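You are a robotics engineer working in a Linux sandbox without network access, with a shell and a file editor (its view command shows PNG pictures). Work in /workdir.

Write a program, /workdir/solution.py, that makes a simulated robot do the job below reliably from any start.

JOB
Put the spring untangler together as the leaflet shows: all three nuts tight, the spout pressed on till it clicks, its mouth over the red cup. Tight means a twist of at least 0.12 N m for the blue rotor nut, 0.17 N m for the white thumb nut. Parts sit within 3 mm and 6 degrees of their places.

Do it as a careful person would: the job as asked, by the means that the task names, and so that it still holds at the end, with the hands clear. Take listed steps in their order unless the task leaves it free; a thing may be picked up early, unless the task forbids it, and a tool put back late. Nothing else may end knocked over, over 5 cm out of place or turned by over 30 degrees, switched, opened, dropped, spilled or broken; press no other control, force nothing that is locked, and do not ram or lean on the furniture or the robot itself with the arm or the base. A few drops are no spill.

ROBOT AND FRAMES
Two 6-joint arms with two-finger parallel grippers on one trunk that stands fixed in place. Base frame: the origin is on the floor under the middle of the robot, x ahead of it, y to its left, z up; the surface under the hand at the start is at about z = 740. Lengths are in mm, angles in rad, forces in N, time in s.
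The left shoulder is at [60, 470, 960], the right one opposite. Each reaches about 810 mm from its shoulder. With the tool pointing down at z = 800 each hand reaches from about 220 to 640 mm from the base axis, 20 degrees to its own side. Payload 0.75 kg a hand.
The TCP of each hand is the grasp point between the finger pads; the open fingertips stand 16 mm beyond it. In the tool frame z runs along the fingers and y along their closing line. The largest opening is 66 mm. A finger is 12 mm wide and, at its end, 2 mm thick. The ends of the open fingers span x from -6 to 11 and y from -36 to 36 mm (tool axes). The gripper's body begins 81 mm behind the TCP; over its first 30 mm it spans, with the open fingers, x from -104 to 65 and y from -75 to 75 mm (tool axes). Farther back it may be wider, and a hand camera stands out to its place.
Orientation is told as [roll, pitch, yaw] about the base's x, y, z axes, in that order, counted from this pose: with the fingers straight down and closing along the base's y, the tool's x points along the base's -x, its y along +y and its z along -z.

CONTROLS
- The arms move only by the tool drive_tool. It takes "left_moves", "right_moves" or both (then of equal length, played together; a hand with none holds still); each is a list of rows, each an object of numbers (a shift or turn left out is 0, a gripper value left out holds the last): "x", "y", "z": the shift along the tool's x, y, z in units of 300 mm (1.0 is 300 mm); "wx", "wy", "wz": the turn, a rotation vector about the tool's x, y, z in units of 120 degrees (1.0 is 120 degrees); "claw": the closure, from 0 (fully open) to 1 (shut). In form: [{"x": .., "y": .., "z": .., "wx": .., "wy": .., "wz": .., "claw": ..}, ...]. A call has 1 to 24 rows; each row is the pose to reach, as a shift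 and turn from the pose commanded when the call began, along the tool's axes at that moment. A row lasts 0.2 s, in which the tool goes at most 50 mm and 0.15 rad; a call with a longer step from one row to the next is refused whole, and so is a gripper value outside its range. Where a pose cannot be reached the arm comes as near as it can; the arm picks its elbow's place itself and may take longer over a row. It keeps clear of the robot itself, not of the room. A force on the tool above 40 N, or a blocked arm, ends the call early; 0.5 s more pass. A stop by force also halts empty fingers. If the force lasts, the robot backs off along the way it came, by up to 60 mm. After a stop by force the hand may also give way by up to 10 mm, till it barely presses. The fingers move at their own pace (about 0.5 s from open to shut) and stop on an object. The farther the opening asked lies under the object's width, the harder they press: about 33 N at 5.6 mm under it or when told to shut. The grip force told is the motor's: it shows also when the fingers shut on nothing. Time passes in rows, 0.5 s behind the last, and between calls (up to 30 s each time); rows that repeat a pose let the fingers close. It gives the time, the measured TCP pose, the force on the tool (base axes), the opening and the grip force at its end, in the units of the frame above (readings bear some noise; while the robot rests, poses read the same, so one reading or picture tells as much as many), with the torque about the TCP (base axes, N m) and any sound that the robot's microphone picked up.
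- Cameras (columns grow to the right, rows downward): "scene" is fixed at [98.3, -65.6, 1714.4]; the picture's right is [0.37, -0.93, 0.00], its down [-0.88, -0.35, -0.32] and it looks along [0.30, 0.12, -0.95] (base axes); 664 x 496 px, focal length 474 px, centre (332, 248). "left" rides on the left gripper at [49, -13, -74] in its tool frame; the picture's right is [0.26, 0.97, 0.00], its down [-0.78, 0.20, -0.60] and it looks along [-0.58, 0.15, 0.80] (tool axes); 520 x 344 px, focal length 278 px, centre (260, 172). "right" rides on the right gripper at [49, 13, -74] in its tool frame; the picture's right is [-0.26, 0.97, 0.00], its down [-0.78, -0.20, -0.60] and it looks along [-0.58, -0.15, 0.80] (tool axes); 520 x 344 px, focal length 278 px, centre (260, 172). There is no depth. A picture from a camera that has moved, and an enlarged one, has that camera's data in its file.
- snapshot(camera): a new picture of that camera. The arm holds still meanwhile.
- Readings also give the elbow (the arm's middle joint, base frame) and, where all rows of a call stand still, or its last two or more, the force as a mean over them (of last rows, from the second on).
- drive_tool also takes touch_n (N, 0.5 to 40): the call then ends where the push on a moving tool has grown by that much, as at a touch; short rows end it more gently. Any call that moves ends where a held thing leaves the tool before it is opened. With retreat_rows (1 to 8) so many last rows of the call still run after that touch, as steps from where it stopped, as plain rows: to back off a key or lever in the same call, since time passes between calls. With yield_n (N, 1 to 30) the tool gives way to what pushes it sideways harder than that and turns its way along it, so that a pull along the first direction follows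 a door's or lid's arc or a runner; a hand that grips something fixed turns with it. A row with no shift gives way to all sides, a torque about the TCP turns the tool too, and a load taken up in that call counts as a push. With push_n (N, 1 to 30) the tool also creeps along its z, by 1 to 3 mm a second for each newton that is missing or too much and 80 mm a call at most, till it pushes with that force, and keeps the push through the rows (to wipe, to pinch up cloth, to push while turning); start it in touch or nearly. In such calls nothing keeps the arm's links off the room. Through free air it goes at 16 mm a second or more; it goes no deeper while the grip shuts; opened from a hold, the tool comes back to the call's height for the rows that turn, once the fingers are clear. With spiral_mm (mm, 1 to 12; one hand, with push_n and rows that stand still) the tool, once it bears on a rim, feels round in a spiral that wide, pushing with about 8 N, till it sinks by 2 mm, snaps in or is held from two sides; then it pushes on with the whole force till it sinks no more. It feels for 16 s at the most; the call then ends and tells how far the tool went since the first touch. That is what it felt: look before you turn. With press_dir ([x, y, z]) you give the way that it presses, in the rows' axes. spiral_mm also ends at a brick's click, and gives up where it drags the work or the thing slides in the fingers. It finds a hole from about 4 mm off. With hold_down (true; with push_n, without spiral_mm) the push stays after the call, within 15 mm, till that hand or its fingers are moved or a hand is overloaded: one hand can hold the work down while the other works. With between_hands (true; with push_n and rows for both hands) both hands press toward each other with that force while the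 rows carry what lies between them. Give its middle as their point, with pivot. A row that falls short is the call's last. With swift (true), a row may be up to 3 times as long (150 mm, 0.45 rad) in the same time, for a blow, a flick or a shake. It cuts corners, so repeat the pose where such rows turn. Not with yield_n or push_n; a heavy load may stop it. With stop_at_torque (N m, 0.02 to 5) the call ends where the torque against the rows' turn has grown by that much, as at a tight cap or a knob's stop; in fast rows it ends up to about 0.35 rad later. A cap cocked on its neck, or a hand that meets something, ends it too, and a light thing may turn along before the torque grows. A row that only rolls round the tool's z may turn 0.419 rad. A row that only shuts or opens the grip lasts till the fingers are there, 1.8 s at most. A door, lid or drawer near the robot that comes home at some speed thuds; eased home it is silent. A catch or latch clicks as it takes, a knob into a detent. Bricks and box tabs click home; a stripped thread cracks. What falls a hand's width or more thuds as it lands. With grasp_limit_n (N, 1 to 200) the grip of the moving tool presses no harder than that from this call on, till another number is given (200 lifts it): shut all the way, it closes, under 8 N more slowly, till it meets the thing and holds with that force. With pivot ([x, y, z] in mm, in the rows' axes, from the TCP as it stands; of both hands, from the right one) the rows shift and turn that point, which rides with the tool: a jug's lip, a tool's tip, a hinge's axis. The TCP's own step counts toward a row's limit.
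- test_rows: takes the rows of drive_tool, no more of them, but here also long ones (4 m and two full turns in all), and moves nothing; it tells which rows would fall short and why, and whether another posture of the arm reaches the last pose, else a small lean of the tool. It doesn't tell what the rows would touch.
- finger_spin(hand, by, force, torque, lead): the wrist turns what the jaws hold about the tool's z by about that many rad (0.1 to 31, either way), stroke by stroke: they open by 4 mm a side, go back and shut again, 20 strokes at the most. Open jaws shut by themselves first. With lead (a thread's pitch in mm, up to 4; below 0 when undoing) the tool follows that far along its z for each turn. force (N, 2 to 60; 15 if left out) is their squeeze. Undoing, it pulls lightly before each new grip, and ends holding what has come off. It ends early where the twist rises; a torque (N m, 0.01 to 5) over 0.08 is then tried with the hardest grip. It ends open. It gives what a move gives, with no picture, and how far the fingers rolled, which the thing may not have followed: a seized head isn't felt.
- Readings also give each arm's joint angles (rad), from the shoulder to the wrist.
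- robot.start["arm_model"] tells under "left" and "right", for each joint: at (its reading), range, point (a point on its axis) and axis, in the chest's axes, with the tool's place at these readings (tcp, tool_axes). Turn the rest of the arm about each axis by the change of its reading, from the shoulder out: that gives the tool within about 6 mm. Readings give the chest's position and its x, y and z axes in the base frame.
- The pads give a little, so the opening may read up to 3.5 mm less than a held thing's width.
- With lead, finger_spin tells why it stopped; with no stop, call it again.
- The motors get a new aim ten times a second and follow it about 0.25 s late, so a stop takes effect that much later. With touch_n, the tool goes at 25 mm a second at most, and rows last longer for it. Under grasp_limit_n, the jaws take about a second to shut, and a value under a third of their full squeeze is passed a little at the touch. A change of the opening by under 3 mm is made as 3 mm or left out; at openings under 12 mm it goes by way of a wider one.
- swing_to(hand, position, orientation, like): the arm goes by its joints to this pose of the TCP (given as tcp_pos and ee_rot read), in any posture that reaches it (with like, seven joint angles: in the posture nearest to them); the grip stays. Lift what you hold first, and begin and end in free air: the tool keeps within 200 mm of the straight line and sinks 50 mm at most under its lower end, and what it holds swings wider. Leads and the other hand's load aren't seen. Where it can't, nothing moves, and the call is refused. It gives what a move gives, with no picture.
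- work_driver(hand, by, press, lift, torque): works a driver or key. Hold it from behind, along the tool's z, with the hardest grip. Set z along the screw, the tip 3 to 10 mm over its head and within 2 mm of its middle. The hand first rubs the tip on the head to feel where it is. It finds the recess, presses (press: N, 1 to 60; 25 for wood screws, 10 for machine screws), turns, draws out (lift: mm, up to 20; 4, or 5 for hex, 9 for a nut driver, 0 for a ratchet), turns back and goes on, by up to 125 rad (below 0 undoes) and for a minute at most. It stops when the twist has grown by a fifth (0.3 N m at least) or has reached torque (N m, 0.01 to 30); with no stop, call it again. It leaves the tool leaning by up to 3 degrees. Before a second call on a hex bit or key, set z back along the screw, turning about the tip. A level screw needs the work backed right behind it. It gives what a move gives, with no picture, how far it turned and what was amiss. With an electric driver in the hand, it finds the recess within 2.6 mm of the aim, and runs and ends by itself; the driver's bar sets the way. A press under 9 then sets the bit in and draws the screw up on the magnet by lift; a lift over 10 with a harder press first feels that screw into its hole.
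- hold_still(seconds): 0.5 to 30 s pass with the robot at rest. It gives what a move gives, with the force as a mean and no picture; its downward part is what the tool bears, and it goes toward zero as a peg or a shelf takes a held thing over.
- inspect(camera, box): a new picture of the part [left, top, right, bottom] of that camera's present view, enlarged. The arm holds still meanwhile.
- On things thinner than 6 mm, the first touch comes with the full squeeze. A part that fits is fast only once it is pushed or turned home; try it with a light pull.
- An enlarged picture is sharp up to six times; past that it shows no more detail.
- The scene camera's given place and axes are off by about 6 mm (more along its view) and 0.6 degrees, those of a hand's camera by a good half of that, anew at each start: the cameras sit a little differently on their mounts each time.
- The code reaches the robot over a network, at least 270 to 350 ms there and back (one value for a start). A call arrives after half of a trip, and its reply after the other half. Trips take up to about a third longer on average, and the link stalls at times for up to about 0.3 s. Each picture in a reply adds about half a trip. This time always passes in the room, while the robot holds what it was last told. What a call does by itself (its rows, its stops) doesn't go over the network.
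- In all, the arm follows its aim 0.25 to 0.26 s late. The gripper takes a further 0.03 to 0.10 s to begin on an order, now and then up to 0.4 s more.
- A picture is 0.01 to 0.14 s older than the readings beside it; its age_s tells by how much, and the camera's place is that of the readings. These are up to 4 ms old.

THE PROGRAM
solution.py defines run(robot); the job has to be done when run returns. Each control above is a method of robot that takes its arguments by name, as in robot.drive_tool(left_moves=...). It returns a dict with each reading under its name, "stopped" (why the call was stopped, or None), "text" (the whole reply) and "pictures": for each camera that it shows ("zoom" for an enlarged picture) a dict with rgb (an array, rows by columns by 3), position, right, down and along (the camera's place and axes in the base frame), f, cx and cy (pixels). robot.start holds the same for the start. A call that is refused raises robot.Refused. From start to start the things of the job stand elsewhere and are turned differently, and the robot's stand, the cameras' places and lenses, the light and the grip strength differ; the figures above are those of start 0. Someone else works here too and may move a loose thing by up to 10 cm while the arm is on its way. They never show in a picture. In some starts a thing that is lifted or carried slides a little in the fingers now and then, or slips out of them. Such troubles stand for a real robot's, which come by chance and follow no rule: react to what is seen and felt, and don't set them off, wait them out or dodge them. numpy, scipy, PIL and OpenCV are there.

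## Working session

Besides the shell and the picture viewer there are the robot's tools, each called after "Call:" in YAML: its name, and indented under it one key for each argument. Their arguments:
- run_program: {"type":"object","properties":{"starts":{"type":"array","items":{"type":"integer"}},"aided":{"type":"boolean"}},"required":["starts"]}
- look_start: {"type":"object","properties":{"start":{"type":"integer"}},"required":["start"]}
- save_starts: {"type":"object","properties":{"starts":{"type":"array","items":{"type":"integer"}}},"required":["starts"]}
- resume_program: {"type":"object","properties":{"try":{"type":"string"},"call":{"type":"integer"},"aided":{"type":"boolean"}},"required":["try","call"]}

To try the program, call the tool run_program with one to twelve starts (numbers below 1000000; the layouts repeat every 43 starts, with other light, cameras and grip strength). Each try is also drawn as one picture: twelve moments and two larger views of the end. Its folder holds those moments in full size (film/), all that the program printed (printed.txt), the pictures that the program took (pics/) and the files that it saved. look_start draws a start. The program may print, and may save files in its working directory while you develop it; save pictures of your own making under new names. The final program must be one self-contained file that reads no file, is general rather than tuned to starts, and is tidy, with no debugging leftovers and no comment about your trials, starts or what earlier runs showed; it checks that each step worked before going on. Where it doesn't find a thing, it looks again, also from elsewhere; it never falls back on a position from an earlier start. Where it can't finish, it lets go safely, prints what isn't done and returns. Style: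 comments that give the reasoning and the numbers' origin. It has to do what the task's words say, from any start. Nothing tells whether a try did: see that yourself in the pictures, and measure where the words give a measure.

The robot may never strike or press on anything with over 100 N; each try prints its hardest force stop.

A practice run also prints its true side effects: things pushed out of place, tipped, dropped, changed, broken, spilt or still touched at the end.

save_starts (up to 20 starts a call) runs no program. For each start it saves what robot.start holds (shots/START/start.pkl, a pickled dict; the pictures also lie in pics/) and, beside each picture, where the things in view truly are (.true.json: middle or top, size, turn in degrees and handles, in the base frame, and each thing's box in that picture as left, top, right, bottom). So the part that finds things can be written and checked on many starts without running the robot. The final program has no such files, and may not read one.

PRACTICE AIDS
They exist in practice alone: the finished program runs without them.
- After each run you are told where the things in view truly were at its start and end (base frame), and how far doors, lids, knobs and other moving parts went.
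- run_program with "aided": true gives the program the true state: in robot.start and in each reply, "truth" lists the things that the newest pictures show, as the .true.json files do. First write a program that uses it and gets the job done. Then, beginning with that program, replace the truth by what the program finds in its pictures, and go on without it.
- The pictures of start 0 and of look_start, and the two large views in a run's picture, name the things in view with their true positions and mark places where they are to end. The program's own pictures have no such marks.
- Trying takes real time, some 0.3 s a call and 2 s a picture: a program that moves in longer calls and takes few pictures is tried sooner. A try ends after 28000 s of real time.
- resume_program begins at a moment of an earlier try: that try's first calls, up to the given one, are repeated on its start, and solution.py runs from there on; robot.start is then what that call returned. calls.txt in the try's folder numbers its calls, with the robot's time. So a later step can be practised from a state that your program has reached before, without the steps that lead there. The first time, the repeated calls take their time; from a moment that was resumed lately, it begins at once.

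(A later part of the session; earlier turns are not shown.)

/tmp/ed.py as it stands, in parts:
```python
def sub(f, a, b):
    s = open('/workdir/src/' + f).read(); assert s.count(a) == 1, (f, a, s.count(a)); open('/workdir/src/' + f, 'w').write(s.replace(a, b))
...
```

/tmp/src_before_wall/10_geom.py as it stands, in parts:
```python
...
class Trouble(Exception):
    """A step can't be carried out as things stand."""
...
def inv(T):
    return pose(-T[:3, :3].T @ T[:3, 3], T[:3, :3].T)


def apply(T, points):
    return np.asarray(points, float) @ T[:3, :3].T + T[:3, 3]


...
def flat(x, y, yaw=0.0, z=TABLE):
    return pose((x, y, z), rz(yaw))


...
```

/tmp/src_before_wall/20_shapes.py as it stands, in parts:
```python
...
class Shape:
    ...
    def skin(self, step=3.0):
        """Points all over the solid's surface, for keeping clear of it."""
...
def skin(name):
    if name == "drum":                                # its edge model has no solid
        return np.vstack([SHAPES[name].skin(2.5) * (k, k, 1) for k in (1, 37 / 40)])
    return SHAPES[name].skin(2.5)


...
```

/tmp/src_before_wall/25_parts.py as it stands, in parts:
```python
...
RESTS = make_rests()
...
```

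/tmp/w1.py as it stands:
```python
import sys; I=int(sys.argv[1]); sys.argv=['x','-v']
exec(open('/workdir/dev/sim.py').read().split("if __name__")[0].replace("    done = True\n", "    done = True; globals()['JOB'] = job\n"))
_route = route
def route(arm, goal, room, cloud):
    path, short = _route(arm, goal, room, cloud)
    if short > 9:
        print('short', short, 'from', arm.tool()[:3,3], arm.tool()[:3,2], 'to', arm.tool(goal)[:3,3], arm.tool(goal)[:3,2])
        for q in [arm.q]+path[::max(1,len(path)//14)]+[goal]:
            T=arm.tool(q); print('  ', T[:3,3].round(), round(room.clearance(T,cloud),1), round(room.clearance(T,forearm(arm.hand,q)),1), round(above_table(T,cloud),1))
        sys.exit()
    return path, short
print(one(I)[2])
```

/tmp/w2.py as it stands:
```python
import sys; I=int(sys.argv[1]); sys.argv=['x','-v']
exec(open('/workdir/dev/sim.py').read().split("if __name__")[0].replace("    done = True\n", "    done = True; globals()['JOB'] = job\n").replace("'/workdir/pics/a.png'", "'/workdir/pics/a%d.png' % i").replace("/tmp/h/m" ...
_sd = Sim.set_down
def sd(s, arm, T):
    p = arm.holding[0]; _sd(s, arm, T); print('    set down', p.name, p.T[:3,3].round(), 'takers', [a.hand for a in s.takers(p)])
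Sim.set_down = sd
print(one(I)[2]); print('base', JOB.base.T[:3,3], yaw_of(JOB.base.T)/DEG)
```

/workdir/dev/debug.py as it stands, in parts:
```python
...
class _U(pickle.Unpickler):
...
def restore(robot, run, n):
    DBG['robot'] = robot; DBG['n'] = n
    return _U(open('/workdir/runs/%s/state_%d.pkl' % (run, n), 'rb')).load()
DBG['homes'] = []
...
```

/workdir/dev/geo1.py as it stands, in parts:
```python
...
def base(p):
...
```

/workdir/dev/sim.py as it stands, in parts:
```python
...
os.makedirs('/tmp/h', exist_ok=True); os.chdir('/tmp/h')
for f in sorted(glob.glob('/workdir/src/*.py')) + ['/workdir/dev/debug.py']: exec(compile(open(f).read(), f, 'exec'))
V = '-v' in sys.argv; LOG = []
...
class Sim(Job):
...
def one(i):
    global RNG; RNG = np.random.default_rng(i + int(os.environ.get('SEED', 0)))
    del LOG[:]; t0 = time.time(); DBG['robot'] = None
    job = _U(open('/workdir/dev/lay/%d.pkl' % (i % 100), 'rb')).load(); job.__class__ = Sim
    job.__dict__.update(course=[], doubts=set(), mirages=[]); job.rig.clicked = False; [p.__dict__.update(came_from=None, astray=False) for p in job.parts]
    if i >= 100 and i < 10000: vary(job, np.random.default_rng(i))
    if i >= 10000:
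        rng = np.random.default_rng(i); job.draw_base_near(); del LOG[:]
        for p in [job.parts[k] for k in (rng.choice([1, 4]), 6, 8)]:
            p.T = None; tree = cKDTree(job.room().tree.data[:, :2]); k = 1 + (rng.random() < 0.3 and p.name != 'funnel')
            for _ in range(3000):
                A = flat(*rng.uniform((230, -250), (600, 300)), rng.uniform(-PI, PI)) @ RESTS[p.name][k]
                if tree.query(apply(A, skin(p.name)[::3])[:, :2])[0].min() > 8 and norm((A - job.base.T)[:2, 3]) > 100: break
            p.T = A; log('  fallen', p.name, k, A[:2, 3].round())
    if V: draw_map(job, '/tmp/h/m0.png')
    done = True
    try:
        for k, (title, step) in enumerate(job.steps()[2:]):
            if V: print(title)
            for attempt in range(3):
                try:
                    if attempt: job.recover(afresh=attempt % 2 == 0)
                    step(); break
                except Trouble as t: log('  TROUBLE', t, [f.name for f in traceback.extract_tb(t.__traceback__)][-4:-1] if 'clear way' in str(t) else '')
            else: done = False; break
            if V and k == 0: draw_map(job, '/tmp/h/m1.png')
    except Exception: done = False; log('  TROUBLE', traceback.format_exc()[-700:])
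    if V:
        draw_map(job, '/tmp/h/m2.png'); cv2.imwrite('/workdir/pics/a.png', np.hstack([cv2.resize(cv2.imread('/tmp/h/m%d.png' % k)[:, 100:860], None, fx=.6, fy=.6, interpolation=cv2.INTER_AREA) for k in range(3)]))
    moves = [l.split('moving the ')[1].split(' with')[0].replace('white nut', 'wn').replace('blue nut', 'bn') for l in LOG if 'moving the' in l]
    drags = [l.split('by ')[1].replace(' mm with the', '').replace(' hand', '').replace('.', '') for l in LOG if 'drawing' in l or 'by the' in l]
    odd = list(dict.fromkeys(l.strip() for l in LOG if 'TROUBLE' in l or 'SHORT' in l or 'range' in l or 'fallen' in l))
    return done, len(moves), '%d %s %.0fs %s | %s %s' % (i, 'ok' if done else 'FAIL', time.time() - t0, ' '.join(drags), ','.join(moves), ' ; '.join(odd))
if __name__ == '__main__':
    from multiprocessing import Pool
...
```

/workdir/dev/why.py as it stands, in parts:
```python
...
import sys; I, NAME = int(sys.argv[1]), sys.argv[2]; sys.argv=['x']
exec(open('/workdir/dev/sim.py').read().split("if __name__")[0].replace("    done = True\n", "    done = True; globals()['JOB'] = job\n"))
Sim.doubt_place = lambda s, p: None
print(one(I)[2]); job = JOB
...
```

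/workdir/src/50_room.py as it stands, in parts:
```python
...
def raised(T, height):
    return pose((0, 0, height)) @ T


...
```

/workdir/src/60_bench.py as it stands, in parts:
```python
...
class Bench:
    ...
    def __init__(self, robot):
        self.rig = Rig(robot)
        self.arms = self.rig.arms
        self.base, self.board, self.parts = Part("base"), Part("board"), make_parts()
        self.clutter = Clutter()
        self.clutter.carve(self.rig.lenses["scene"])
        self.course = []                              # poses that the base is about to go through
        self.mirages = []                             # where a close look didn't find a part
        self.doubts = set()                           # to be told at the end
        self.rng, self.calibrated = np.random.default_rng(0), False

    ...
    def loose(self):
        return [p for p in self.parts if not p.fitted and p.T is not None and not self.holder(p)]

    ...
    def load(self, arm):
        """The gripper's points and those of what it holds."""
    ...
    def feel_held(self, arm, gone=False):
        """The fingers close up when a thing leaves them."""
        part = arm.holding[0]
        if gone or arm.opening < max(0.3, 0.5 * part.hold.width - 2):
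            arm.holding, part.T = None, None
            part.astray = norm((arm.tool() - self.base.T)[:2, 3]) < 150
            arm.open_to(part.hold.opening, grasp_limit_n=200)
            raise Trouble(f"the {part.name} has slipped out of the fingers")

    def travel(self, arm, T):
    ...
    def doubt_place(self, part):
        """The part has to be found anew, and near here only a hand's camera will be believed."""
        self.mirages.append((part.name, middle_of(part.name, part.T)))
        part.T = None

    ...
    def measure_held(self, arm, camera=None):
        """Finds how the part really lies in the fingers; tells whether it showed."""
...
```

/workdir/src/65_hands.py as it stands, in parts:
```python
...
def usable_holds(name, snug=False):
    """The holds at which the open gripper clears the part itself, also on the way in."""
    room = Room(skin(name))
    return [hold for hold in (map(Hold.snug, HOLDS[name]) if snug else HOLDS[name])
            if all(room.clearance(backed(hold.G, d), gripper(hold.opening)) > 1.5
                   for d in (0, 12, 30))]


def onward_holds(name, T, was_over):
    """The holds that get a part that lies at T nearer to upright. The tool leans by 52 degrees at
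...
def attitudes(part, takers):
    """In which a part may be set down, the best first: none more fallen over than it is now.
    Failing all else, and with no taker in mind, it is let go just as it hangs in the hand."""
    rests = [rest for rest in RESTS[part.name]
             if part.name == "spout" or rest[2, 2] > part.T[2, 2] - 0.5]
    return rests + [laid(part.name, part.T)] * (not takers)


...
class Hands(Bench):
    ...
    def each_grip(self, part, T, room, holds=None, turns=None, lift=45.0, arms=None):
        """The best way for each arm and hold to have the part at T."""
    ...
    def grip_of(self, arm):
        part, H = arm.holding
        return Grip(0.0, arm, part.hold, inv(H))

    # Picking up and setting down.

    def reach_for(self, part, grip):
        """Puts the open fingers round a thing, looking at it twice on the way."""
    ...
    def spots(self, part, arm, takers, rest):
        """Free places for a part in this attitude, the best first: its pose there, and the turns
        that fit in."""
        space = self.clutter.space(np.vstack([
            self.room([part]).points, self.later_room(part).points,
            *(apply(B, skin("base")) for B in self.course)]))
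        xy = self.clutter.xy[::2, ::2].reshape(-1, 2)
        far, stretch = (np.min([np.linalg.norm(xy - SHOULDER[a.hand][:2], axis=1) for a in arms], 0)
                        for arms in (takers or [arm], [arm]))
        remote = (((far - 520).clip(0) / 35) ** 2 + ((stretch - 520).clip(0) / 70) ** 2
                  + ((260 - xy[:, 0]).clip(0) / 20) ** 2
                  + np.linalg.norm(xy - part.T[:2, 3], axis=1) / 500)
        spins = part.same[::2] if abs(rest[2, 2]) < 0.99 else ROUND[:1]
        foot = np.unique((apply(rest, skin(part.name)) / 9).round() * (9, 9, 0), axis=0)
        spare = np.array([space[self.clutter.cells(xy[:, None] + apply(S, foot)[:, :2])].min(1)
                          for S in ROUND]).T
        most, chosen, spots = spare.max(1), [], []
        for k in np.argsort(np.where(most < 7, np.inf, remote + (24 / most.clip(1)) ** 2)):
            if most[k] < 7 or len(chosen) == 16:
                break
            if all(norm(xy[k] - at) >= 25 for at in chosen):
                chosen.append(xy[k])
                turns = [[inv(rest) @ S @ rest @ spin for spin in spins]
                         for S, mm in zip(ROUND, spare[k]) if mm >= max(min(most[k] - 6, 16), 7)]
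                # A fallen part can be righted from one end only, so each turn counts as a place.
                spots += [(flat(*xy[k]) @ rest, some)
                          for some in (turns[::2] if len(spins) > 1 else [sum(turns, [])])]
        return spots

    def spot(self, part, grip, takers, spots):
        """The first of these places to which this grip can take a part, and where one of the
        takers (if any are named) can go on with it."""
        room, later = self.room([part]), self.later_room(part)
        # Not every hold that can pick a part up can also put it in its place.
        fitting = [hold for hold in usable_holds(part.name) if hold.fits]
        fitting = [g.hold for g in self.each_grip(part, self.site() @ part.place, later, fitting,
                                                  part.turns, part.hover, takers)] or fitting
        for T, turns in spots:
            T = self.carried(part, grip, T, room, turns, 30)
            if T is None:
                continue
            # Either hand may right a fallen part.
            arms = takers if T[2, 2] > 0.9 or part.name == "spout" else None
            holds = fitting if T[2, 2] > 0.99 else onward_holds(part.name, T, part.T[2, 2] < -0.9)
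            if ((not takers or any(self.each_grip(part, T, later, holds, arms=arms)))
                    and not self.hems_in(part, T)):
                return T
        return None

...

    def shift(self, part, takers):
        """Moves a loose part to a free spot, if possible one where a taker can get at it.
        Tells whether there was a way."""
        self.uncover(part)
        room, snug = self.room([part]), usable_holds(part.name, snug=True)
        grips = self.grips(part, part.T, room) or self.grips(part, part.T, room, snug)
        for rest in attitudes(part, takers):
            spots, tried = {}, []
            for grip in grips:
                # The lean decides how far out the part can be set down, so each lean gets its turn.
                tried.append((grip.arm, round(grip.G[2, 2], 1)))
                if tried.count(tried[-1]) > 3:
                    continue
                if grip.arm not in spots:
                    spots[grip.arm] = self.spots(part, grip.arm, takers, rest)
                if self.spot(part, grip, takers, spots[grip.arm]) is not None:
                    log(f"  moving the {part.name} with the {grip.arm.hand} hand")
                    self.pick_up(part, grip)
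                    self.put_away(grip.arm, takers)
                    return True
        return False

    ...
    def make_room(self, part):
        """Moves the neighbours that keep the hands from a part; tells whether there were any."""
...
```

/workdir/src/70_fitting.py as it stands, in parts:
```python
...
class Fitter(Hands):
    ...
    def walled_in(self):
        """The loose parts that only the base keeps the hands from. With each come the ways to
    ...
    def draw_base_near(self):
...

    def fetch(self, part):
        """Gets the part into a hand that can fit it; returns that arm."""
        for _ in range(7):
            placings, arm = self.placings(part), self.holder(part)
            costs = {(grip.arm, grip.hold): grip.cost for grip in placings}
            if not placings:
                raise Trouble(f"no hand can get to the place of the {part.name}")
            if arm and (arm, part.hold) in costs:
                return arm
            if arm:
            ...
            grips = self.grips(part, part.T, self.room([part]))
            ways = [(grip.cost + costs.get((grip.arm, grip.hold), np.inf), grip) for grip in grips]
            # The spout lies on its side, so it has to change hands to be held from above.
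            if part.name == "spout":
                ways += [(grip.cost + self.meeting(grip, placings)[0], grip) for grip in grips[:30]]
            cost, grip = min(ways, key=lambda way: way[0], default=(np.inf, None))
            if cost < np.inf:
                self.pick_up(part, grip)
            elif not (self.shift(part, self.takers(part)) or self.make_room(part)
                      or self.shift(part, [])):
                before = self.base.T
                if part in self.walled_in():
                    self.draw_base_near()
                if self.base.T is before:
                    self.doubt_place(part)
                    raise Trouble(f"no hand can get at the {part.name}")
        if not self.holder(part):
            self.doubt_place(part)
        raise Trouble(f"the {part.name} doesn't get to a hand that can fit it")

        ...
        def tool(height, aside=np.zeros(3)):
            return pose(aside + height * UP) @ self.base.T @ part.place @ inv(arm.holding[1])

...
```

View /workdir/pics/a.png

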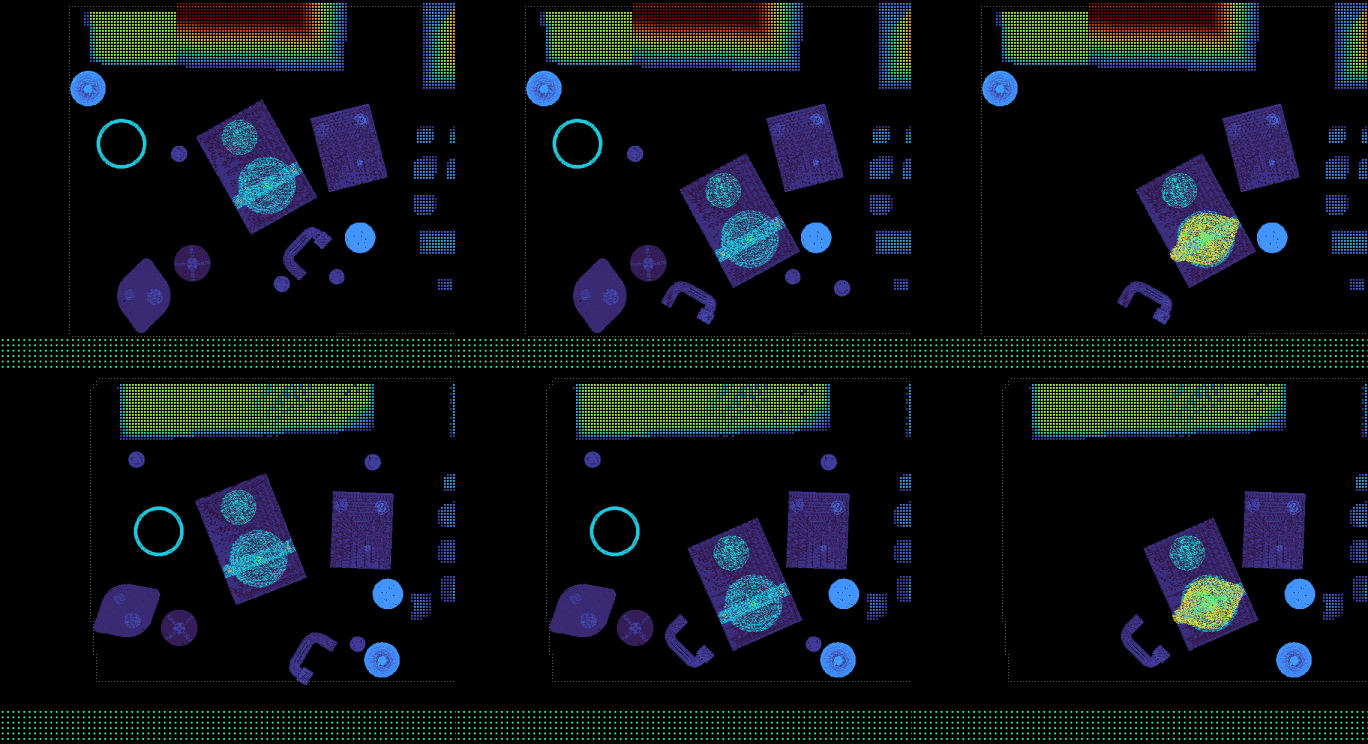

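```bash
cd /workdir && export OMP_NUM_THREADS=1 OPENBLAS_NUM_THREADS=1 && sed "s#/workdir/src/#/tmp/src_before_wall/#" dev/sim.py > /tmp/sim_old.py && python3 /tmp/sim_old.py 301 324 | cut -c1-300; cat > /tmp/w3.py <<'E'
import sys; I=int(sys.argv[1]); sys.argv=['x']
exec(open('/workdir/dev/sim.py').read().split("if __name__")[0].replace("    done = True\n", "    done = True; globals()['JOB'] = job\n"))
Sim.doubt_place = lambda s, p: (_ for _ in ()).throw(KeyError())
one(I); job = JOB; p = [q for q in job.loose() if q.name == 'white nut'][0]; L, R = job.arms['left'], job.arms['right']
room = job.room([p]); fit_holds = [h for h in usable_holds(p.name) if h.fits]
print('    y:', ' '.join('%4d' % y for y in range(160, -101, -20)))
for x in range(520, 200, -20):
    row = []
    for y in range(160, -101, -20):
        T = flat(x, y); d = room.tree.query(apply(T, skin(p.name)[::9]))[0].min()
        row.append('   #' if d < 5 else '  %s%s' % ('L' if any(job.each_grip(p, T, room, arms=[L], lift=30)) else '.', 'R' if any(job.each_grip(p, T, room, fit_holds, arms=[R])) else '.'))
    print('x %d:' % x, ' '.join(row))
print([ (T[:2,3].round().tolist()) for T,_ in job.spots(p, L, [R], RESTS[p.name][0])])
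E
python3 /tmp/w3.py 301 > /tmp/o301.txt 2>&1 & python3 /tmp/w3.py 324 > /tmp/o324.txt 2>&1; wait; cut -c1-400 /tmp/o301.txt /tmp/o324.txt
```

```text
301 FAIL 40s [-92 -40] right the shaft | wn,spout,rotor,lid,wn,wn,wn,wn,wn,wn,wn TROUBLE the white nut doesn't get to a hand that can fit it ; TROUBLE the white nut is nowhere to be seen
324 FAIL 44s [-77 -64] right the shaft | spout,rotor,rotor,rotor,wn,wn,wn,wn,wn,wn,wn,wn TROUBLE the white nut doesn't get to a hand that can fit it ; TROUBLE the white nut is nowhere to be seen
ok 0 of 2 moves 11.5
    y:  160  140  120  100   80   60   40   20    0  -20  -40  -60  -80 -100
x 520:   L.   L.   L.   L.   L.   L.   L.   L.   L.   L.   ..    #   ..    #
x 500:   L.   L.   L.   L.   L.   L.   L.   L.   L.   ..    #    #    #    #
x 480:   L.   L.   L.   L.   L.   L.   L.   ..    #    #    #    #    #   ..
x 460:   L.   L.   L.   L.   L.   L.    #    #    #    #    #    #    #    #
x 440:   L.   L.   L.   L.   L.    #    #    #    #    #    #    #    #    #
x 420:   L.   L.   L.   L.   L.   L.    #    #    #    #    #    #    #    #
x 400:   L.   L.   L.   L.   L.   L.    #    #    #    #    #    #    #    #
x 380:   L.   L.   L.   L.   L.   L.   L.    #    #    #    #    #    #    #
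x 360:   L.   L.   L.   L.   L.   L.   L.   L.    #    #    #    #    #    #
x 340:   L.   L.   L.   L.   L.   L.   L.   L.    #    #    #    #    #    #
x 320:   L.   L.   L.   L.   L.   LR   L.   L.   ..    #    #    #    #    #
x 300:   L.   L.   L.   L.   L.    #    #   ..   ..    #    #    #    #    #
x 280:   L.   L.   L.   L.    #    #    #    #    #   ..    #    #   ..   ..
x 260:   L.   L.   L.   L.    #    #    #    #    #    #   ..   ..   ..   ..
x 240:   L.   L.   L.   L.   LR    #   L.    #    #    #   LR   LR   LR   .R
x 220:   L.   L.   L.   L.   L.   L.   ..    #    #   ..   ..   ..   ..   ..
[[250.0, -50.0], [250.0, -80.0], [260.0, -110.0], [320.0, 30.0], [260.0, -140.0], [350.0, 40.0], [290.0, -130.0], [280.0, -90.0], [290.0, -10.0], [280.0, -160.0], [330.0, 60.0], [250.0, -170.0], [270.0, -30.0], [240.0, 40.0], [310.0, -150.0], [270.0, -190.0]]
    y:  160  140  120  100   80   60   40   20    0  -20  -40  -60  -80 -100
x 520:   L.   L.   L.   L.   L.   L.   L.   L.   L.   L.   ..    #    #   .R
x 500:   L.   L.   L.   L.   L.   L.   L.   L.   ..    #    #    #    #    #
x 480:   L.   L.   L.   L.   L.   L.    #    #    #    #    #    #    #    #
x 460:   L.   L.   L.   L.   L.   L.    #    #    #    #    #    #    #    #
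x 440:   L.   L.   L.   L.   L.   L.   L.    #    #    #    #    #    #    #
x 420:   L.   L.   L.   L.   L.   L.   L.    #    #    #    #    #    #    #
x 400:   L.   L.   L.   L.   L.   L.   L.    #    #    #    #    #    #    #
x 380:   L.   L.   L.   L.   L.   L.   L.   L.    #    #    #    #    #    #
x 360:   L.   L.   L.   L.   L.    #    #   L.    #    #    #    #    #    #
x 340:   L.   L.   L.   L.    #    #    #   L.   ..    #    #    #    #    #
x 320:   L.   L.   L.   L.    #    #    #   L.   ..    #    #    #    #    #
x 300:   L.   L.   L.   L.    #    #    #    #    #    #    #    #    #   ..
x 280:   L.   L.   L.   L.   LR    #    #    #    #    #   ..   ..   ..   ..
x 260:   L.   L.   L.   L.   LR   LR    #    #   LR   LR   LR   ..   ..   .R
x 240:   L.   L.   L.   L.   LR   LR   LR   LR   LR   LR   LR   LR   LR   .R
x 220:   L.   L.   L.   L.   L.   L.   L.   L.   L.   L.   L.   L.   L.   ..
[[280.0, -80.0], [280.0, -30.0], [280.0, -110.0], [290.0, -140.0], [330.0, 20.0], [380.0, 30.0], [310.0, -160.0], [270.0, 70.0], [290.0, 90.0], [270.0, -160.0], [330.0, -180.0], [400.0, 50.0], [310.0, -120.0], [360.0, -180.0], [380.0, 70.0], [320.0, 100.0]]
```

```bash
cd /workdir && cat > /tmp/e3.py <<'E'
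import sys; sys.path.insert(0, '/workdir/dev')
from ed import *
f = '65_hands.py'
sub(f, "len(chosen) == 16:", "len(chosen) == 28:")
sub(f, '''    def spot(self, part, grip, takers, spots):
        """The first of these places to which this grip can take a part, and where one of the
        takers (if any are named) can go on with it."""
''', '''    def spot(self, part, grip, takers, spots, direct):
        """The first of these places to which this grip can take a part, and where one of the
        takers (if any are named) can go on with it: if `direct`, with a hold that can fit it."""
''')
sub(f, '''            holds = fitting if T[2, 2] > 0.99 else onward_holds(part.name, T, part.T[2, 2] < -0.9)
''', '''            holds = fitting if direct else usable_holds(part.name)
            if T[2, 2] <= 0.99:
                holds = onward_holds(part.name, T, part.T[2, 2] < -0.9)
''')
sub(f, '''    def shift(self, part, takers):
        """Moves a loose part to a free spot, if possible one where a taker can get at it.
        Tells whether there was a way."""
''', '''    def shift(self, part, takers, direct=True):
        """Moves a loose part to a free spot where a taker can get at it; tells whether there was
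        a way."""
''')
sub(f, "if self.spot(part, grip, takers, spots[grip.arm]) is not None:", "if self.spot(part, grip, takers, spots[grip.arm], direct) is not None:")
sub(f, '''        part, H = arm.holding
        part.T = arm.tool() @ H
        for wanted in (takers, []):
            for rest in attitudes(part, wanted):
                T = self.spot(part, self.grip_of(arm), wanted, self.spots(part, arm, wanted, rest))
''', '''        (part, H), grip = arm.holding, self.grip_of(arm)
        part.T = arm.tool() @ H
        for wanted, direct in ((takers, True), (takers, False), ([], False)):
            for rest in attitudes(part, wanted):
                T = self.spot(part, grip, wanted, self.spots(part, arm, wanted, rest), direct)
''')
f = '70_fitting.py'
sub(f, '''            elif not (self.shift(part, self.takers(part)) or self.make_room(part)
                      or self.shift(part, [])):
                before = self.base.T
                if part in self.walled_in():
                    self.draw_base_near()
                if self.base.T is before:
                    self.doubt_place(part)
                    raise Trouble(f"no hand can get at the {part.name}")
''', '''            elif not self.bring_nearer(part):
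                self.doubt_place(part)
                raise Trouble(f"no hand can get at the {part.name}")
''')
sub(f, '''    def fetch(self, part):
''', '''    def bring_nearer(self, part):
        """One move toward getting a part to its taker; tells whether there was any."""
        takers, before = self.takers(part), self.base.T
        # Little of the table is in the reach of both arms, but a leaning hand gets farther.
        if (self.shift(part, takers) or self.make_room(part)
                or self.shift(part, takers, direct=False) or self.shift(part, [])):
            return True
        if part in self.walled_in():
            self.draw_base_near()
        return self.base.T is not before

    def fetch(self, part):
''')
E
python3 /tmp/e3.py; export OMP_NUM_THREADS=1 OPENBLAS_NUM_THREADS=1; python3 dev/sim.py 301 324 431 11 16 22 24 29 | cut -c1-300
```

```text
301 FAIL 24s [-92 -40] right the shaft | wn,spout,rotor,lid,wn TROUBLE the left arm has no clear way ['put_away', 'set_down', 'set_down']
324 ok 29s [-77 -64] right the shaft | spout,rotor,rotor,rotor,wn,wn,wn 
431 ok 23s [-72 120] left the shaft | lid,spout,bn,wn,wn TROUBLE the right arm can't reach along that line ; home_in out of range
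11 ok 25s [-111  -67] right the shaft | spout,rotor,bn,wn,spout,wn,funnel 
16 ok 15s [-137 -115] right the dish | spout,funnel 
22 ok 23s [-131 -100] right the dish | bn,wn,cup,spout,lid,funnel 
24 ok 27s [-178  -27] right the shaft | rotor,rotor,wn,spout 
29 ok 27s [-153  -73] right the dish | drum,bn,wn,spout,wn 
ok 7 of 8 moves 5.1
```

```bash
cd /workdir && export OMP_NUM_THREADS=1 OPENBLAS_NUM_THREADS=1 && sed -i 's/if short > 9:/if short > 1:/' /tmp/w1.py && (python3 /tmp/w1.py 301 2>&1 | tail -24 > /tmp/o301.txt &  python3 /tmp/w2.py 324 > /tmp/o324.txt 2>&1; wait); cat /tmp/o301.txt /tmp/o324.txt | cut -c1-200
```

```text
screw the second white nut tight
  moving the white nut with the left hand
short 1.2333885792961121 from [504.99 121.89 800.54] [ 0.19 -0.17 -0.97] to [350.12  34.35 790.54] [ 0.22 -0.13 -0.97]
   [505. 122. 801.] 20.0 20.0 39.0
   [505. 122. 817.] 20.0 20.0 55.6
   [506. 121. 875.] 20.0 20.0 113.8
   [506. 121. 934.] 20.0 20.0 172.0
   [506. 121. 975.] 20.0 20.0 213.7
   [ 506.  121. 1010.] 20.0 20.0 248.8
   [ 506.  121. 1040.] 20.0 20.0 278.8
   [ 506.  121. 1075.] 20.0 20.0 313.4
   [ 493.  112. 1100.] 20.0 20.0 337.9
   [ 456.   85. 1100.] 20.0 20.0 338.0
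   [ 417.   63. 1100.] 20.0 20.0 338.1
   [ 377.   44. 1100.] 20.0 20.0 338.3
   [ 351.   34. 1091.] 20.0 20.0 329.9
   [ 351.   34. 1065.] 20.0 20.0 303.3
   [ 351.   34. 1034.] 20.0 20.0 272.2
   [351.  34. 997.] 20.0 20.0 235.3
   [351.  34. 945.] 20.0 20.0 183.6
   [350.  34. 879.] 13.9 20.0 117.4
   [350.  34. 835.] 3.3 20.0 73.2
   [350.  34. 791.] 2.0 20.0 29.0
   [350.  34. 791.] 2.0 20.0 29.0
draw the base into reach
  moving the spout with the right hand
    set down spout [297.  -0. 751.] takers ['left']
  drawing the base by [-77. -64.] mm with the right hand
  by the shaft
put the rotor on
  moving the rotor with the left hand
    set down rotor [293. 111. 740.] takers ['right']
  moving the rotor with the left hand
    set down rotor [291. 115. 740.] takers ['right']
  moving the rotor with the left hand
    set down rotor [288. 110. 740.] takers ['right']
screw the blue nut tight
put the drum on
put the lid on
run the first white nut down
  moving the white nut with the right hand
    set down white nut [ 511. -267.  740.] takers ['right']
screw the second white nut tight
  moving the white nut with the left hand
    set down white nut [291.  89. 740.] takers ['right']
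  moving the white nut with the right hand
    set down white nut [ 289. -328.  740.] takers ['right']
screw the first white nut tight
put the cup in its dish
press the spout on
  passing the spout to the right hand
put the funnel in its socket
look the work over
324 ok 31s [-77 -64] right the shaft | spout,rotor,rotor,rotor,wn,wn,wn 
base [376.09 -74.46 740.  ] 23.814586271696044
```

```bash
cd /workdir && cat > /tmp/e4.py <<'E'
import sys; sys.path.insert(0, '/workdir/dev')
from ed import *
f = '65_hands.py'
sub(f, '''        part = arm.holding[0]
        self.travel(arm, raised(T, 30) @ inv(arm.holding[1]))
        self.measure_held(arm)
''', '''        part = arm.holding[0]
        self.shunned.append(T[:2, 3])                 # and stays so unless the hand gets there
        self.travel(arm, raised(T, 30) @ inv(arm.holding[1]))
        self.shunned.pop()
        self.measure_held(arm)
''')
sub(f, "for at in chosen):", "for at in chosen + self.shunned):")
f = '60_bench.py'
sub(f, '''        self.doubts = set() ''', '''        self.shunned = []                             # where a part couldn't be set down
        self.doubts = set() ''')
sub('../dev/sim.py', "course=[], doubts=set(), mirages=[]", "course=[], doubts=set(), mirages=[], shunned=[]")
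sub('../dev/debug.py', "    return _U(open('/workdir/runs/%s/state_%d.pkl' % (run, n), 'rb')).load()", "    job = _U(open('/workdir/runs/%s/state_%d.pkl' % (run, n), 'rb')).load(); job.__dict__.setdefault('shunned', []); return job")
E
python3 /tmp/e4.py; export OMP_NUM_THREADS=1 OPENBLAS_NUM_THREADS=1; python3 dev/sim.py 301 324 | cut -c1-300; echo 'dict()' > dev/cfg.py; ./build.sh dev/full.py; awk 'length>100 && !/#DEV$/ {print FILENAME": "FNR}' src/*.py
```

```text
301 ok 32s [-92 -40] right the shaft | wn,spout,rotor,lid,wn,wn TROUBLE the left arm has no clear way ['put_away', 'set_down', 'set_down']
324 ok 29s [-77 -64] right the shaft | spout,rotor,rotor,rotor,wn,wn,wn 
ok 2 of 2 moves 6.5
3110 solution.py
```

Call:
run_program:
  starts: [33,34,41,76,77,84]

```text
start 33: the program ran to its end; ended at 2485 s after 1594 calls; force stops 0; side effects: none; picture: runs/049_start33/film.png
truly, at the start (base frame, mm): untangler base middle [536.0, 8.0, 823.0], turned -81.0 degrees; orange rotor middle [383.0, 69.0, 748.0], turned -178.0 degrees; clear drum middle [566.0, 237.0, 775.0], turned 151.0 degrees; black drum lid middle [368.0, 175.0, 751.0], turned -70.0 degrees; red catch cup middle [311.0, -205.0, 764.0], turned 156.0 degrees; yellow funnel middle [579.0, -237.0, 778.0], turned 35.0 degrees; blue rotor nut middle [324.0, -21.0, 747.0], turned 24.0 degrees; white thumb nut middle [381.0, -61.0, 747.0], turned -148.0 degrees; white thumb nut middle [403.0, -177.0, 747.0], turned 42.0 degrees; grey outlet spout middle [389.0, -83.0, 759.0], turned -51.0 degrees; peg board middle [533.0, -227.0, 759.0], turned -72.0 degrees; brass thumb nut middle [463.0, -333.0, 747.0], turned -90.0 degrees; ram bar middle [400.0, -390.0, 747.0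], turned -90.0 degrees; steel lever middle [330.0, -393.0, 754.0], turned 180.0 degrees; red spacer middle [523.0, -335.0, 750.0], turned -90.0 degrees; brass thumb nut middle [463.0, -393.0, 747.0], turned -90.0 degrees
truly, at the end (base frame, mm): untangler base middle [442.0, 82.0, 823.0], turned -65.0 degrees; orange rotor middle [428.0, 113.0, 829.0], turned -171.0 degrees; clear drum middle [428.0, 113.0, 847.0], turned 101.0 degrees; black drum lid middle [428.0, 113.0, 893.0], turned -65.0 degrees; red catch cup middle [468.0, 29.0, 836.0], turned -3.0 degrees; yellow funnel middle [421.0, 129.0, 913.0], turned 28.0 degrees; white thumb nut middle [381.0, 91.0, 897.0], turned 69.0 degrees; white thumb nut middle [475.0, 135.0, 897.0], turned -45.0 degrees; grey outlet spout middle [452.0, 62.0, 907.0], turned -65.0 degrees; steel lever middle [330.0, -393.0, 754.0], turned 180.0 degrees; black ball knob middle [330.0, -540.0, 753.0], turned -90.0 degrees; ram bar middle [400.0, -390.0, 747.0], turned -90.0 degrees; brass die middle [400.0, -540.0, 751.0], turned -90.0 degrees; brass thumb nut middle [463.0, -393.0, 747.0], turned -90.0 degrees; brass thumb nut middle [463.0, -333.0, 747.0], turned -90.0 degrees; red spacer middle [523.0, -390.0, 750.0], turned -90.0 degrees
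[1594 t2485] END at step 14 of 14

start 34: the program ran to its end; ended at 1699 s after 944 calls; force stops 0; side effects: none; picture: runs/049_start34/film.png
truly, at the start (base frame, mm): untangler base middle [510.0, 36.0, 823.0], turned -90.0 degrees; orange rotor middle [370.0, 124.0, 748.0], turned -40.0 degrees; clear drum middle [598.0, 240.0, 775.0], turned 60.0 degrees; black drum lid middle [375.0, 248.0, 751.0], turned 65.0 degrees; red catch cup middle [343.0, -158.0, 764.0], turned 47.0 degrees; yellow funnel middle [405.0, -21.0, 766.0], turned -2.0 degrees; blue rotor nut middle [362.0, 47.0, 747.0], turned -160.0 degrees; white thumb nut middle [409.0, 52.0, 747.0], turned -14.0 degrees; white thumb nut middle [272.0, -23.0, 747.0], turned 2.0 degrees; grey outlet spout middle [617.0, 76.0, 749.0], turned -49.0 degrees; peg board middle [535.0, -151.0, 759.0], turned -90.0 degrees; ram bar middle [400.0, -340.0, 747.0], turned -90.0 degrees; steel lever middle [330.0, -343.0, 754.0], turned 180.0 degrees; red spacer middle [523.0, -285.0, 750.0], turned -90.0 degrees; brass thumb nut middle [463.0, -343.0, 747.0], turned -90.0 degrees; return spring middle [580.0, -285.0, 762.0], turned -90.0 degrees
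truly, at the end (base frame, mm): untangler base middle [412.0, 99.0, 823.0], turned -77.0 degrees; clear drum middle [404.0, 132.0, 847.0], turned 119.0 degrees; black drum lid middle [405.0, 132.0, 893.0], turned -77.0 degrees; red catch cup middle [424.0, 42.0, 836.0], turned -61.0 degrees; yellow funnel middle [401.0, 149.0, 913.0], turned -4.0 degrees; white thumb nut middle [455.0, 143.0, 897.0], turned 4.0 degrees; white thumb nut middle [353.0, 121.0, 897.0], turned 148.0 degrees; grey outlet spout middle [418.0, 77.0, 907.0], turned -76.0 degrees; steel lever middle [330.0, -343.0, 754.0], turned 180.0 degrees; black ball knob middle [330.0, -490.0, 753.0], turned -90.0 degrees; ram bar middle [400.0, -340.0, 747.0], turned -90.0 degrees; brass die middle [400.0, -490.0, 751.0], turned -90.0 degrees; brass thumb nut middle [463.0, -343.0, 747.0], turned -90.0 degrees; brass thumb nut middle [463.0, -283.0, 747.0], turned -90.0 degrees; red spacer middle [523.0, -340.0, 750.0], turned -90.0 degrees; blue bridge middle [382.0, -660.0, 765.0], turned -90.0 degrees
[944 t1699] END at step 14 of 14

start 41: the program ran to its end; ended at 1627 s after 945 calls; force stops 0; side effects: none; picture: runs/049_start41/film.png
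truly, at the start (base frame, mm): untangler base middle [452.0, 146.0, 823.0], turned -105.0 degrees; orange rotor middle [271.0, 214.0, 748.0], turned -87.0 degrees; clear drum middle [491.0, 330.0, 775.0], turned 129.0 degrees; black drum lid middle [350.0, 331.0, 751.0], turned -86.0 degrees; red catch cup middle [359.0, -116.0, 764.0], turned -142.0 degrees; yellow funnel middle [538.0, -41.0, 778.0], turned 52.0 degrees; blue rotor nut middle [278.0, 15.0, 747.0], turned 116.0 degrees; white thumb nut middle [355.0, -22.0, 747.0], turned 135.0 degrees; white thumb nut middle [571.0, 167.0, 747.0], turned -154.0 degrees; grey outlet spout middle [322.0, 89.0, 749.0], turned 117.0 degrees; peg board middle [490.0, -35.0, 759.0], turned -92.0 degrees; brass thumb nut middle [413.0, -183.0, 747.0], turned -90.0 degrees; red spacer middle [473.0, -185.0, 750.0], turned -90.0 degrees; ram bar middle [350.0, -240.0, 747.0], turned -90.0 degrees; brass thumb nut middle [413.0, -243.0, 747.0], turned -90.0 degrees; return spring middle [530.0, -185.0, 762.0], turned -90.0 degrees
truly, at the end (base frame, mm): untangler base middle [400.0, 169.0, 823.0], turned -88.0 degrees; orange rotor middle [399.0, 203.0, 829.0], turned -148.0 degrees; clear drum middle [398.0, 204.0, 847.0], turned 140.0 degrees; black drum lid middle [399.0, 203.0, 893.0], turned -88.0 degrees; red catch cup middle [402.0, 111.0, 836.0], turned -50.0 degrees; yellow funnel middle [399.0, 221.0, 913.0], turned 76.0 degrees; white thumb nut middle [451.0, 205.0, 897.0], turned -39.0 degrees; white thumb nut middle [347.0, 202.0, 897.0], turned -176.0 degrees; grey outlet spout middle [401.0, 147.0, 907.0], turned -89.0 degrees; black ball knob middle [280.0, -390.0, 753.0], turned -90.0 degrees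; brass die middle [350.0, -390.0, 751.0], turned -90.0 degrees; steel lever middle [280.0, -243.0, 754.0], turned 180.0 degrees; blue bridge middle [332.0, -560.0, 765.0], turned -90.0 degrees; ram bar middle [350.0, -240.0, 747.0], turned -90.0 degrees; brass thumb nut middle [413.0, -243.0, 747.0], turned -90.0 degrees; brass thumb nut middle [413.0, -183.0, 747.0], turned -90.0 degrees
[945 t1627] END at step 14 of 14

start 76: the program ran to its end; ended at 1927 s after 1117 calls; force stops 0; side effects: none; picture: runs/049_start76/film.png
truly, at the start (base frame, mm): untangler base middle [536.0, 8.0, 823.0], turned -81.0 degrees; orange rotor middle [383.0, 69.0, 748.0], turned -178.0 degrees; clear drum middle [566.0, 237.0, 775.0], turned 151.0 degrees; black drum lid middle [368.0, 175.0, 751.0], turned -70.0 degrees; red catch cup middle [311.0, -205.0, 764.0], turned 156.0 degrees; yellow funnel middle [579.0, -237.0, 778.0], turned 35.0 degrees; blue rotor nut middle [324.0, -21.0, 747.0], turned 24.0 degrees; white thumb nut middle [381.0, -61.0, 747.0], turned -148.0 degrees; white thumb nut middle [404.0, -177.0, 747.0], turned 42.0 degrees; grey outlet spout middle [389.0, -83.0, 759.0], turned -51.0 degrees; brass thumb nut middle [463.0, -333.0, 747.0], turned -90.0 degrees; peg board middle [533.0, -227.0, 759.0], turned -72.0 degrees; ram bar middle [400.0, -390.0, 747.0], turned -90.0 degrees; red spacer middle [523.0, -335.0, 750.0], turned -90.0 degrees; steel lever middle [330.0, -393.0, 754.0], turned -180.0 degrees; brass thumb nut middle [463.0, -393.0, 747.0], turned -90.0 degrees
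truly, at the end (base frame, mm): untangler base middle [422.0, 112.0, 823.0], turned -74.0 degrees; orange rotor middle [412.0, 145.0, 829.0], turned -89.0 degrees; clear drum middle [412.0, 145.0, 847.0], turned -133.0 degrees; black drum lid middle [413.0, 144.0, 893.0], turned -74.0 degrees; red catch cup middle [439.0, 57.0, 836.0], turned -24.0 degrees; yellow funnel middle [408.0, 162.0, 913.0], turned 140.0 degrees; white thumb nut middle [462.0, 159.0, 897.0], turned 113.0 degrees; white thumb nut middle [362.0, 131.0, 897.0], turned -18.0 degrees; grey outlet spout middle [428.0, 91.0, 907.0], turned -74.0 degrees; steel lever middle [330.0, -393.0, 754.0], turned -180.0 degrees; black ball knob middle [330.0, -540.0, 753.0], turned -90.0 degrees; ram bar middle [400.0, -390.0, 747.0], turned -90.0 degrees; brass die middle [400.0, -540.0, 751.0], turned -90.0 degrees; brass thumb nut middle [463.0, -393.0, 747.0], turned -90.0 degrees; brass thumb nut middle [463.0, -333.0, 747.0], turned -90.0 degrees; red spacer middle [523.0, -390.0, 750.0], turned -90.0 degrees
[1117 t1927] END at step 14 of 14

start 77: the program ran to its end; ended at 1854 s after 1085 calls; force stops 0; side effects: none; picture: runs/049_start77/film.png
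truly, at the start (base frame, mm): untangler base middle [510.0, 36.0, 823.0], turned -90.0 degrees; orange rotor middle [370.0, 124.0, 748.0], turned -40.0 degrees; clear drum middle [598.0, 240.0, 775.0], turned 60.0 degrees; black drum lid middle [375.0, 248.0, 751.0], turned 65.0 degrees; red catch cup middle [343.0, -158.0, 764.0], turned 47.0 degrees; yellow funnel middle [405.0, -21.0, 766.0], turned -2.0 degrees; blue rotor nut middle [362.0, 47.0, 747.0], turned -160.0 degrees; white thumb nut middle [409.0, 52.0, 747.0], turned -14.0 degrees; white thumb nut middle [272.0, -23.0, 747.0], turned 2.0 degrees; grey outlet spout middle [617.0, 76.0, 749.0], turned -49.0 degrees; peg board middle [535.0, -151.0, 759.0], turned -90.0 degrees; brass thumb nut middle [463.0, -283.0, 747.0], turned -90.0 degrees; ram bar middle [400.0, -340.0, 747.0], turned -90.0 degrees; steel lever middle [330.0, -343.0, 754.0], turned -180.0 degrees; red spacer middle [523.0, -285.0, 750.0], turned -90.0 degrees; brass thumb nut middle [463.0, -343.0, 747.0], turned -90.0 degrees
truly, at the end (base frame, mm): untangler base middle [421.0, 164.0, 823.0], turned -59.0 degrees; orange rotor middle [404.0, 193.0, 829.0], turned 136.0 degrees; clear drum middle [403.0, 193.0, 847.0], turned 134.0 degrees; black drum lid middle [404.0, 193.0, 893.0], turned -59.0 degrees; red catch cup middle [450.0, 114.0, 836.0], turned -42.0 degrees; yellow funnel middle [395.0, 208.0, 913.0], turned 29.0 degrees; white thumb nut middle [449.0, 219.0, 897.0], turned 112.0 degrees; white thumb nut middle [359.0, 166.0, 897.0], turned 151.0 degrees; grey outlet spout middle [433.0, 145.0, 907.0], turned -59.0 degrees; steel lever middle [330.0, -343.0, 754.0], turned -180.0 degrees; black ball knob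 middle [330.0, -490.0, 753.0], turned -90.0 degrees; ram bar middle [400.0, -340.0, 747.0], turned -90.0 degrees; brass die middle [400.0, -490.0, 751.0], turned -90.0 degrees; brass thumb nut middle [463.0, -343.0, 747.0], turned -90.0 degrees; brass thumb nut middle [463.0, -283.0, 747.0], turned -90.0 degrees; red spacer middle [523.0, -340.0, 750.0], turned -90.0 degrees
[1085 t1854] END at step 14 of 14

start 84: the program ran to its end; ended at 1538 s after 891 calls; force stops 0; side effects: none; picture: runs/049_start84/film.png
truly, at the start (base frame, mm): untangler base middle [452.0, 146.0, 823.0], turned -105.0 degrees; orange rotor middle [271.0, 214.0, 748.0], turned -87.0 degrees; clear drum middle [491.0, 330.0, 775.0], turned 129.0 degrees; black drum lid middle [350.0, 331.0, 751.0], turned -86.0 degrees; red catch cup middle [359.0, -116.0, 764.0], turned -142.0 degrees; yellow funnel middle [538.0, -41.0, 778.0], turned 52.0 degrees; blue rotor nut middle [278.0, 15.0, 747.0], turned 116.0 degrees; white thumb nut middle [355.0, -22.0, 747.0], turned 135.0 degrees; white thumb nut middle [571.0, 167.0, 747.0], turned -154.0 degrees; grey outlet spout middle [322.0, 89.0, 749.0], turned 117.0 degrees; brass thumb nut middle [413.0, -183.0, 747.0], turned -90.0 degrees; peg board middle [490.0, -35.0, 759.0], turned -92.0 degrees; red spacer middle [473.0, -185.0, 750.0], turned -90.0 degrees; ram bar middle [350.0, -240.0, 747.0], turned -90.0 degrees; brass thumb nut middle [413.0, -243.0, 747.0], turned -90.0 degrees; steel lever middle [280.0, -243.0, 754.0], turned 180.0 degrees
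truly, at the end (base frame, mm): untangler base middle [396.0, 170.0, 823.0], turned -92.0 degrees; orange rotor middle [397.0, 204.0, 829.0], turned 14.0 degrees; clear drum middle [397.0, 203.0, 847.0], turned 140.0 degrees; black drum lid middle [397.0, 204.0, 893.0], turned -91.0 degrees; red catch cup middle [395.0, 112.0, 836.0], turned -53.0 degrees; yellow funnel middle [397.0, 221.0, 913.0], turned 64.0 degrees; blue rotor nut middle [397.0, 204.0, 844.0], turned -127.0 degrees; white thumb nut middle [449.0, 202.0, 897.0], turned -1.0 degrees; white thumb nut middle [345.0, 206.0, 897.0], turned -143.0 degrees; grey outlet spout middle [395.0, 148.0, 907.0], turned -93.0 degrees; black ball knob middle [280.0, -390.0, 753.0], turned -90.0 degrees; brass die middle [350.0, -390.0, 751.0], turned -90.0 degrees; steel lever middle [280.0, -243.0, 754.0], turned 180.0 degrees; blue bridge middle [332.0, -560.0, 765.0], turned -90.0 degrees; ram bar middle [350.0, -240.0, 747.0], turned -90.0 degrees; brass thumb nut middle [413.0, -243.0, 747.0], turned -90.0 degrees
[891 t1537] END at step 14 of 14
```

```bash
cd /workdir; for s in 33 76 34 77 41 84; do echo "== $s"; grep -v "peck\|seat \|turned\|tighten\|stroke\|press \[\|pull\|drawn\|STEP\|off/tilt" runs/049_start$s/log.txt | cut -c1-130 | tr '\n' ';'; echo; done
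```

```text
== 33
[88 t152] calibrated on 1 + 16 + 16 views, which miss by 1.1 to 3.3 standard deviations;[202 t278]   moving the spout with the right hand;[338 t448]   the white nut doesn't show yet;[338 t448]   moving the rotor with the left hand;[367 t516]   moving the lid with the left hand;[391 t569]   drawing the base by [-127.   98.] mm with the left hand;[705 t1156]   moving the white nut with the right hand;[913 t1469]   the white nut is nowhere to be seen;[1102 t1685]   the white nut is nowhere to be seen;[1220 t1798]   moving the white nut with the right hand;[1469 t2283]   passing the spout to the left hand;[1594 t2485] END at step 14 of 14;
== 76
[87 t148] calibrated on 1 + 16 + 16 views, which miss by 0.9 to 3.1 standard deviations;[207 t275]   moving the spout with the right hand;[250 t331]   moving the rotor with the left hand;[278 t398]   moving the lid with the left hand;[304 t457]   drawing the base by [-118.  108.] mm with the left hand;[616 t1026]   moving the spout with the right hand;[646 t1081]   moving the white nut with the right hand;[673 t1122]   moving the white nut with the right hand;[777 t1314]   moving the white nut with the right hand;[991 t1725]   passing the spout to the left hand;[1117 t1927] END at step 14 of 14;
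== 34
[86 t140] calibrated on 1 + 16 + 16 views, which miss by 1.2 to 6.5 standard deviations;[145 t153]   moving the rotor with the left hand;[170 t262]   moving the blue nut with the left hand;[197 t309]   moving the white nut with the left hand;[224 t357]   moving the funnel with the right hand;[249 t405]   drawing the base by [-102.   63.] mm with the left hand;[787 t1428]   moving the spout with the left hand;[830 t1509]   passing the spout to the left hand;[944 t1699] END at step 14 of 14;
== 77
[87 t141] calibrated on 1 + 16 + 16 views, which miss by 0.8 to 2.6 standard deviations;[146 t150]   moving the rotor with the left hand;[155 t226]   the rotor isn't where it was;[179 t234]   moving the lid with the left hand;[201 t287]   moving the white nut with the left hand;[229 t343]   moving the funnel with the right hand;[257 t389]   drawing the base by [-81. 102.] mm with the left hand;[294 t446]   moving the lid with the left hand;[310 t474]   the lid has slipped out of the fingers;[335 t482]   moving the lid with the left hand;[366 t560]   drawing the base by [-16.  11.] mm with the left hand;[391 t600]   moving the rotor with the left hand;[405 t626]   the rotor has slipped out of the fingers;[437 t649]   moving the rotor with the left hand;[932 t1606]   moving the spout with the left hand;[975 t1686]   passing the spout to the left hand;[1085 t1854] END at step 14 of 14;
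== 41
[89 t138] calibrated on 1 + 16 + 16 views, which miss by 0.8 to 6.5 standard deviations;[145 t152]   moving the spout with the left hand;[173 t254]   drawing the base by [-54.  26.] mm with the left hand;[211 t318]   the rotor isn't where it was;[236 t328]   moving the rotor with the left hand;[609 t994]   moving the white nut with the left hand;[815 t1416]   passing the spout to the left hand;[945 t1627] END at step 14 of 14;
== 84
[88 t139] calibrated on 1 + 16 + 16 views, which miss by 1.1 to 3.5 standard deviations;[146 t152]   moving the spout with the left hand;[172 t252]   drawing the base by [-54.  26.] mm with the left hand;[567 t936]   moving the white nut with the left hand;[781 t1362]   passing the spout to the left hand;[891 t1537] END at step 14 of 14;
```

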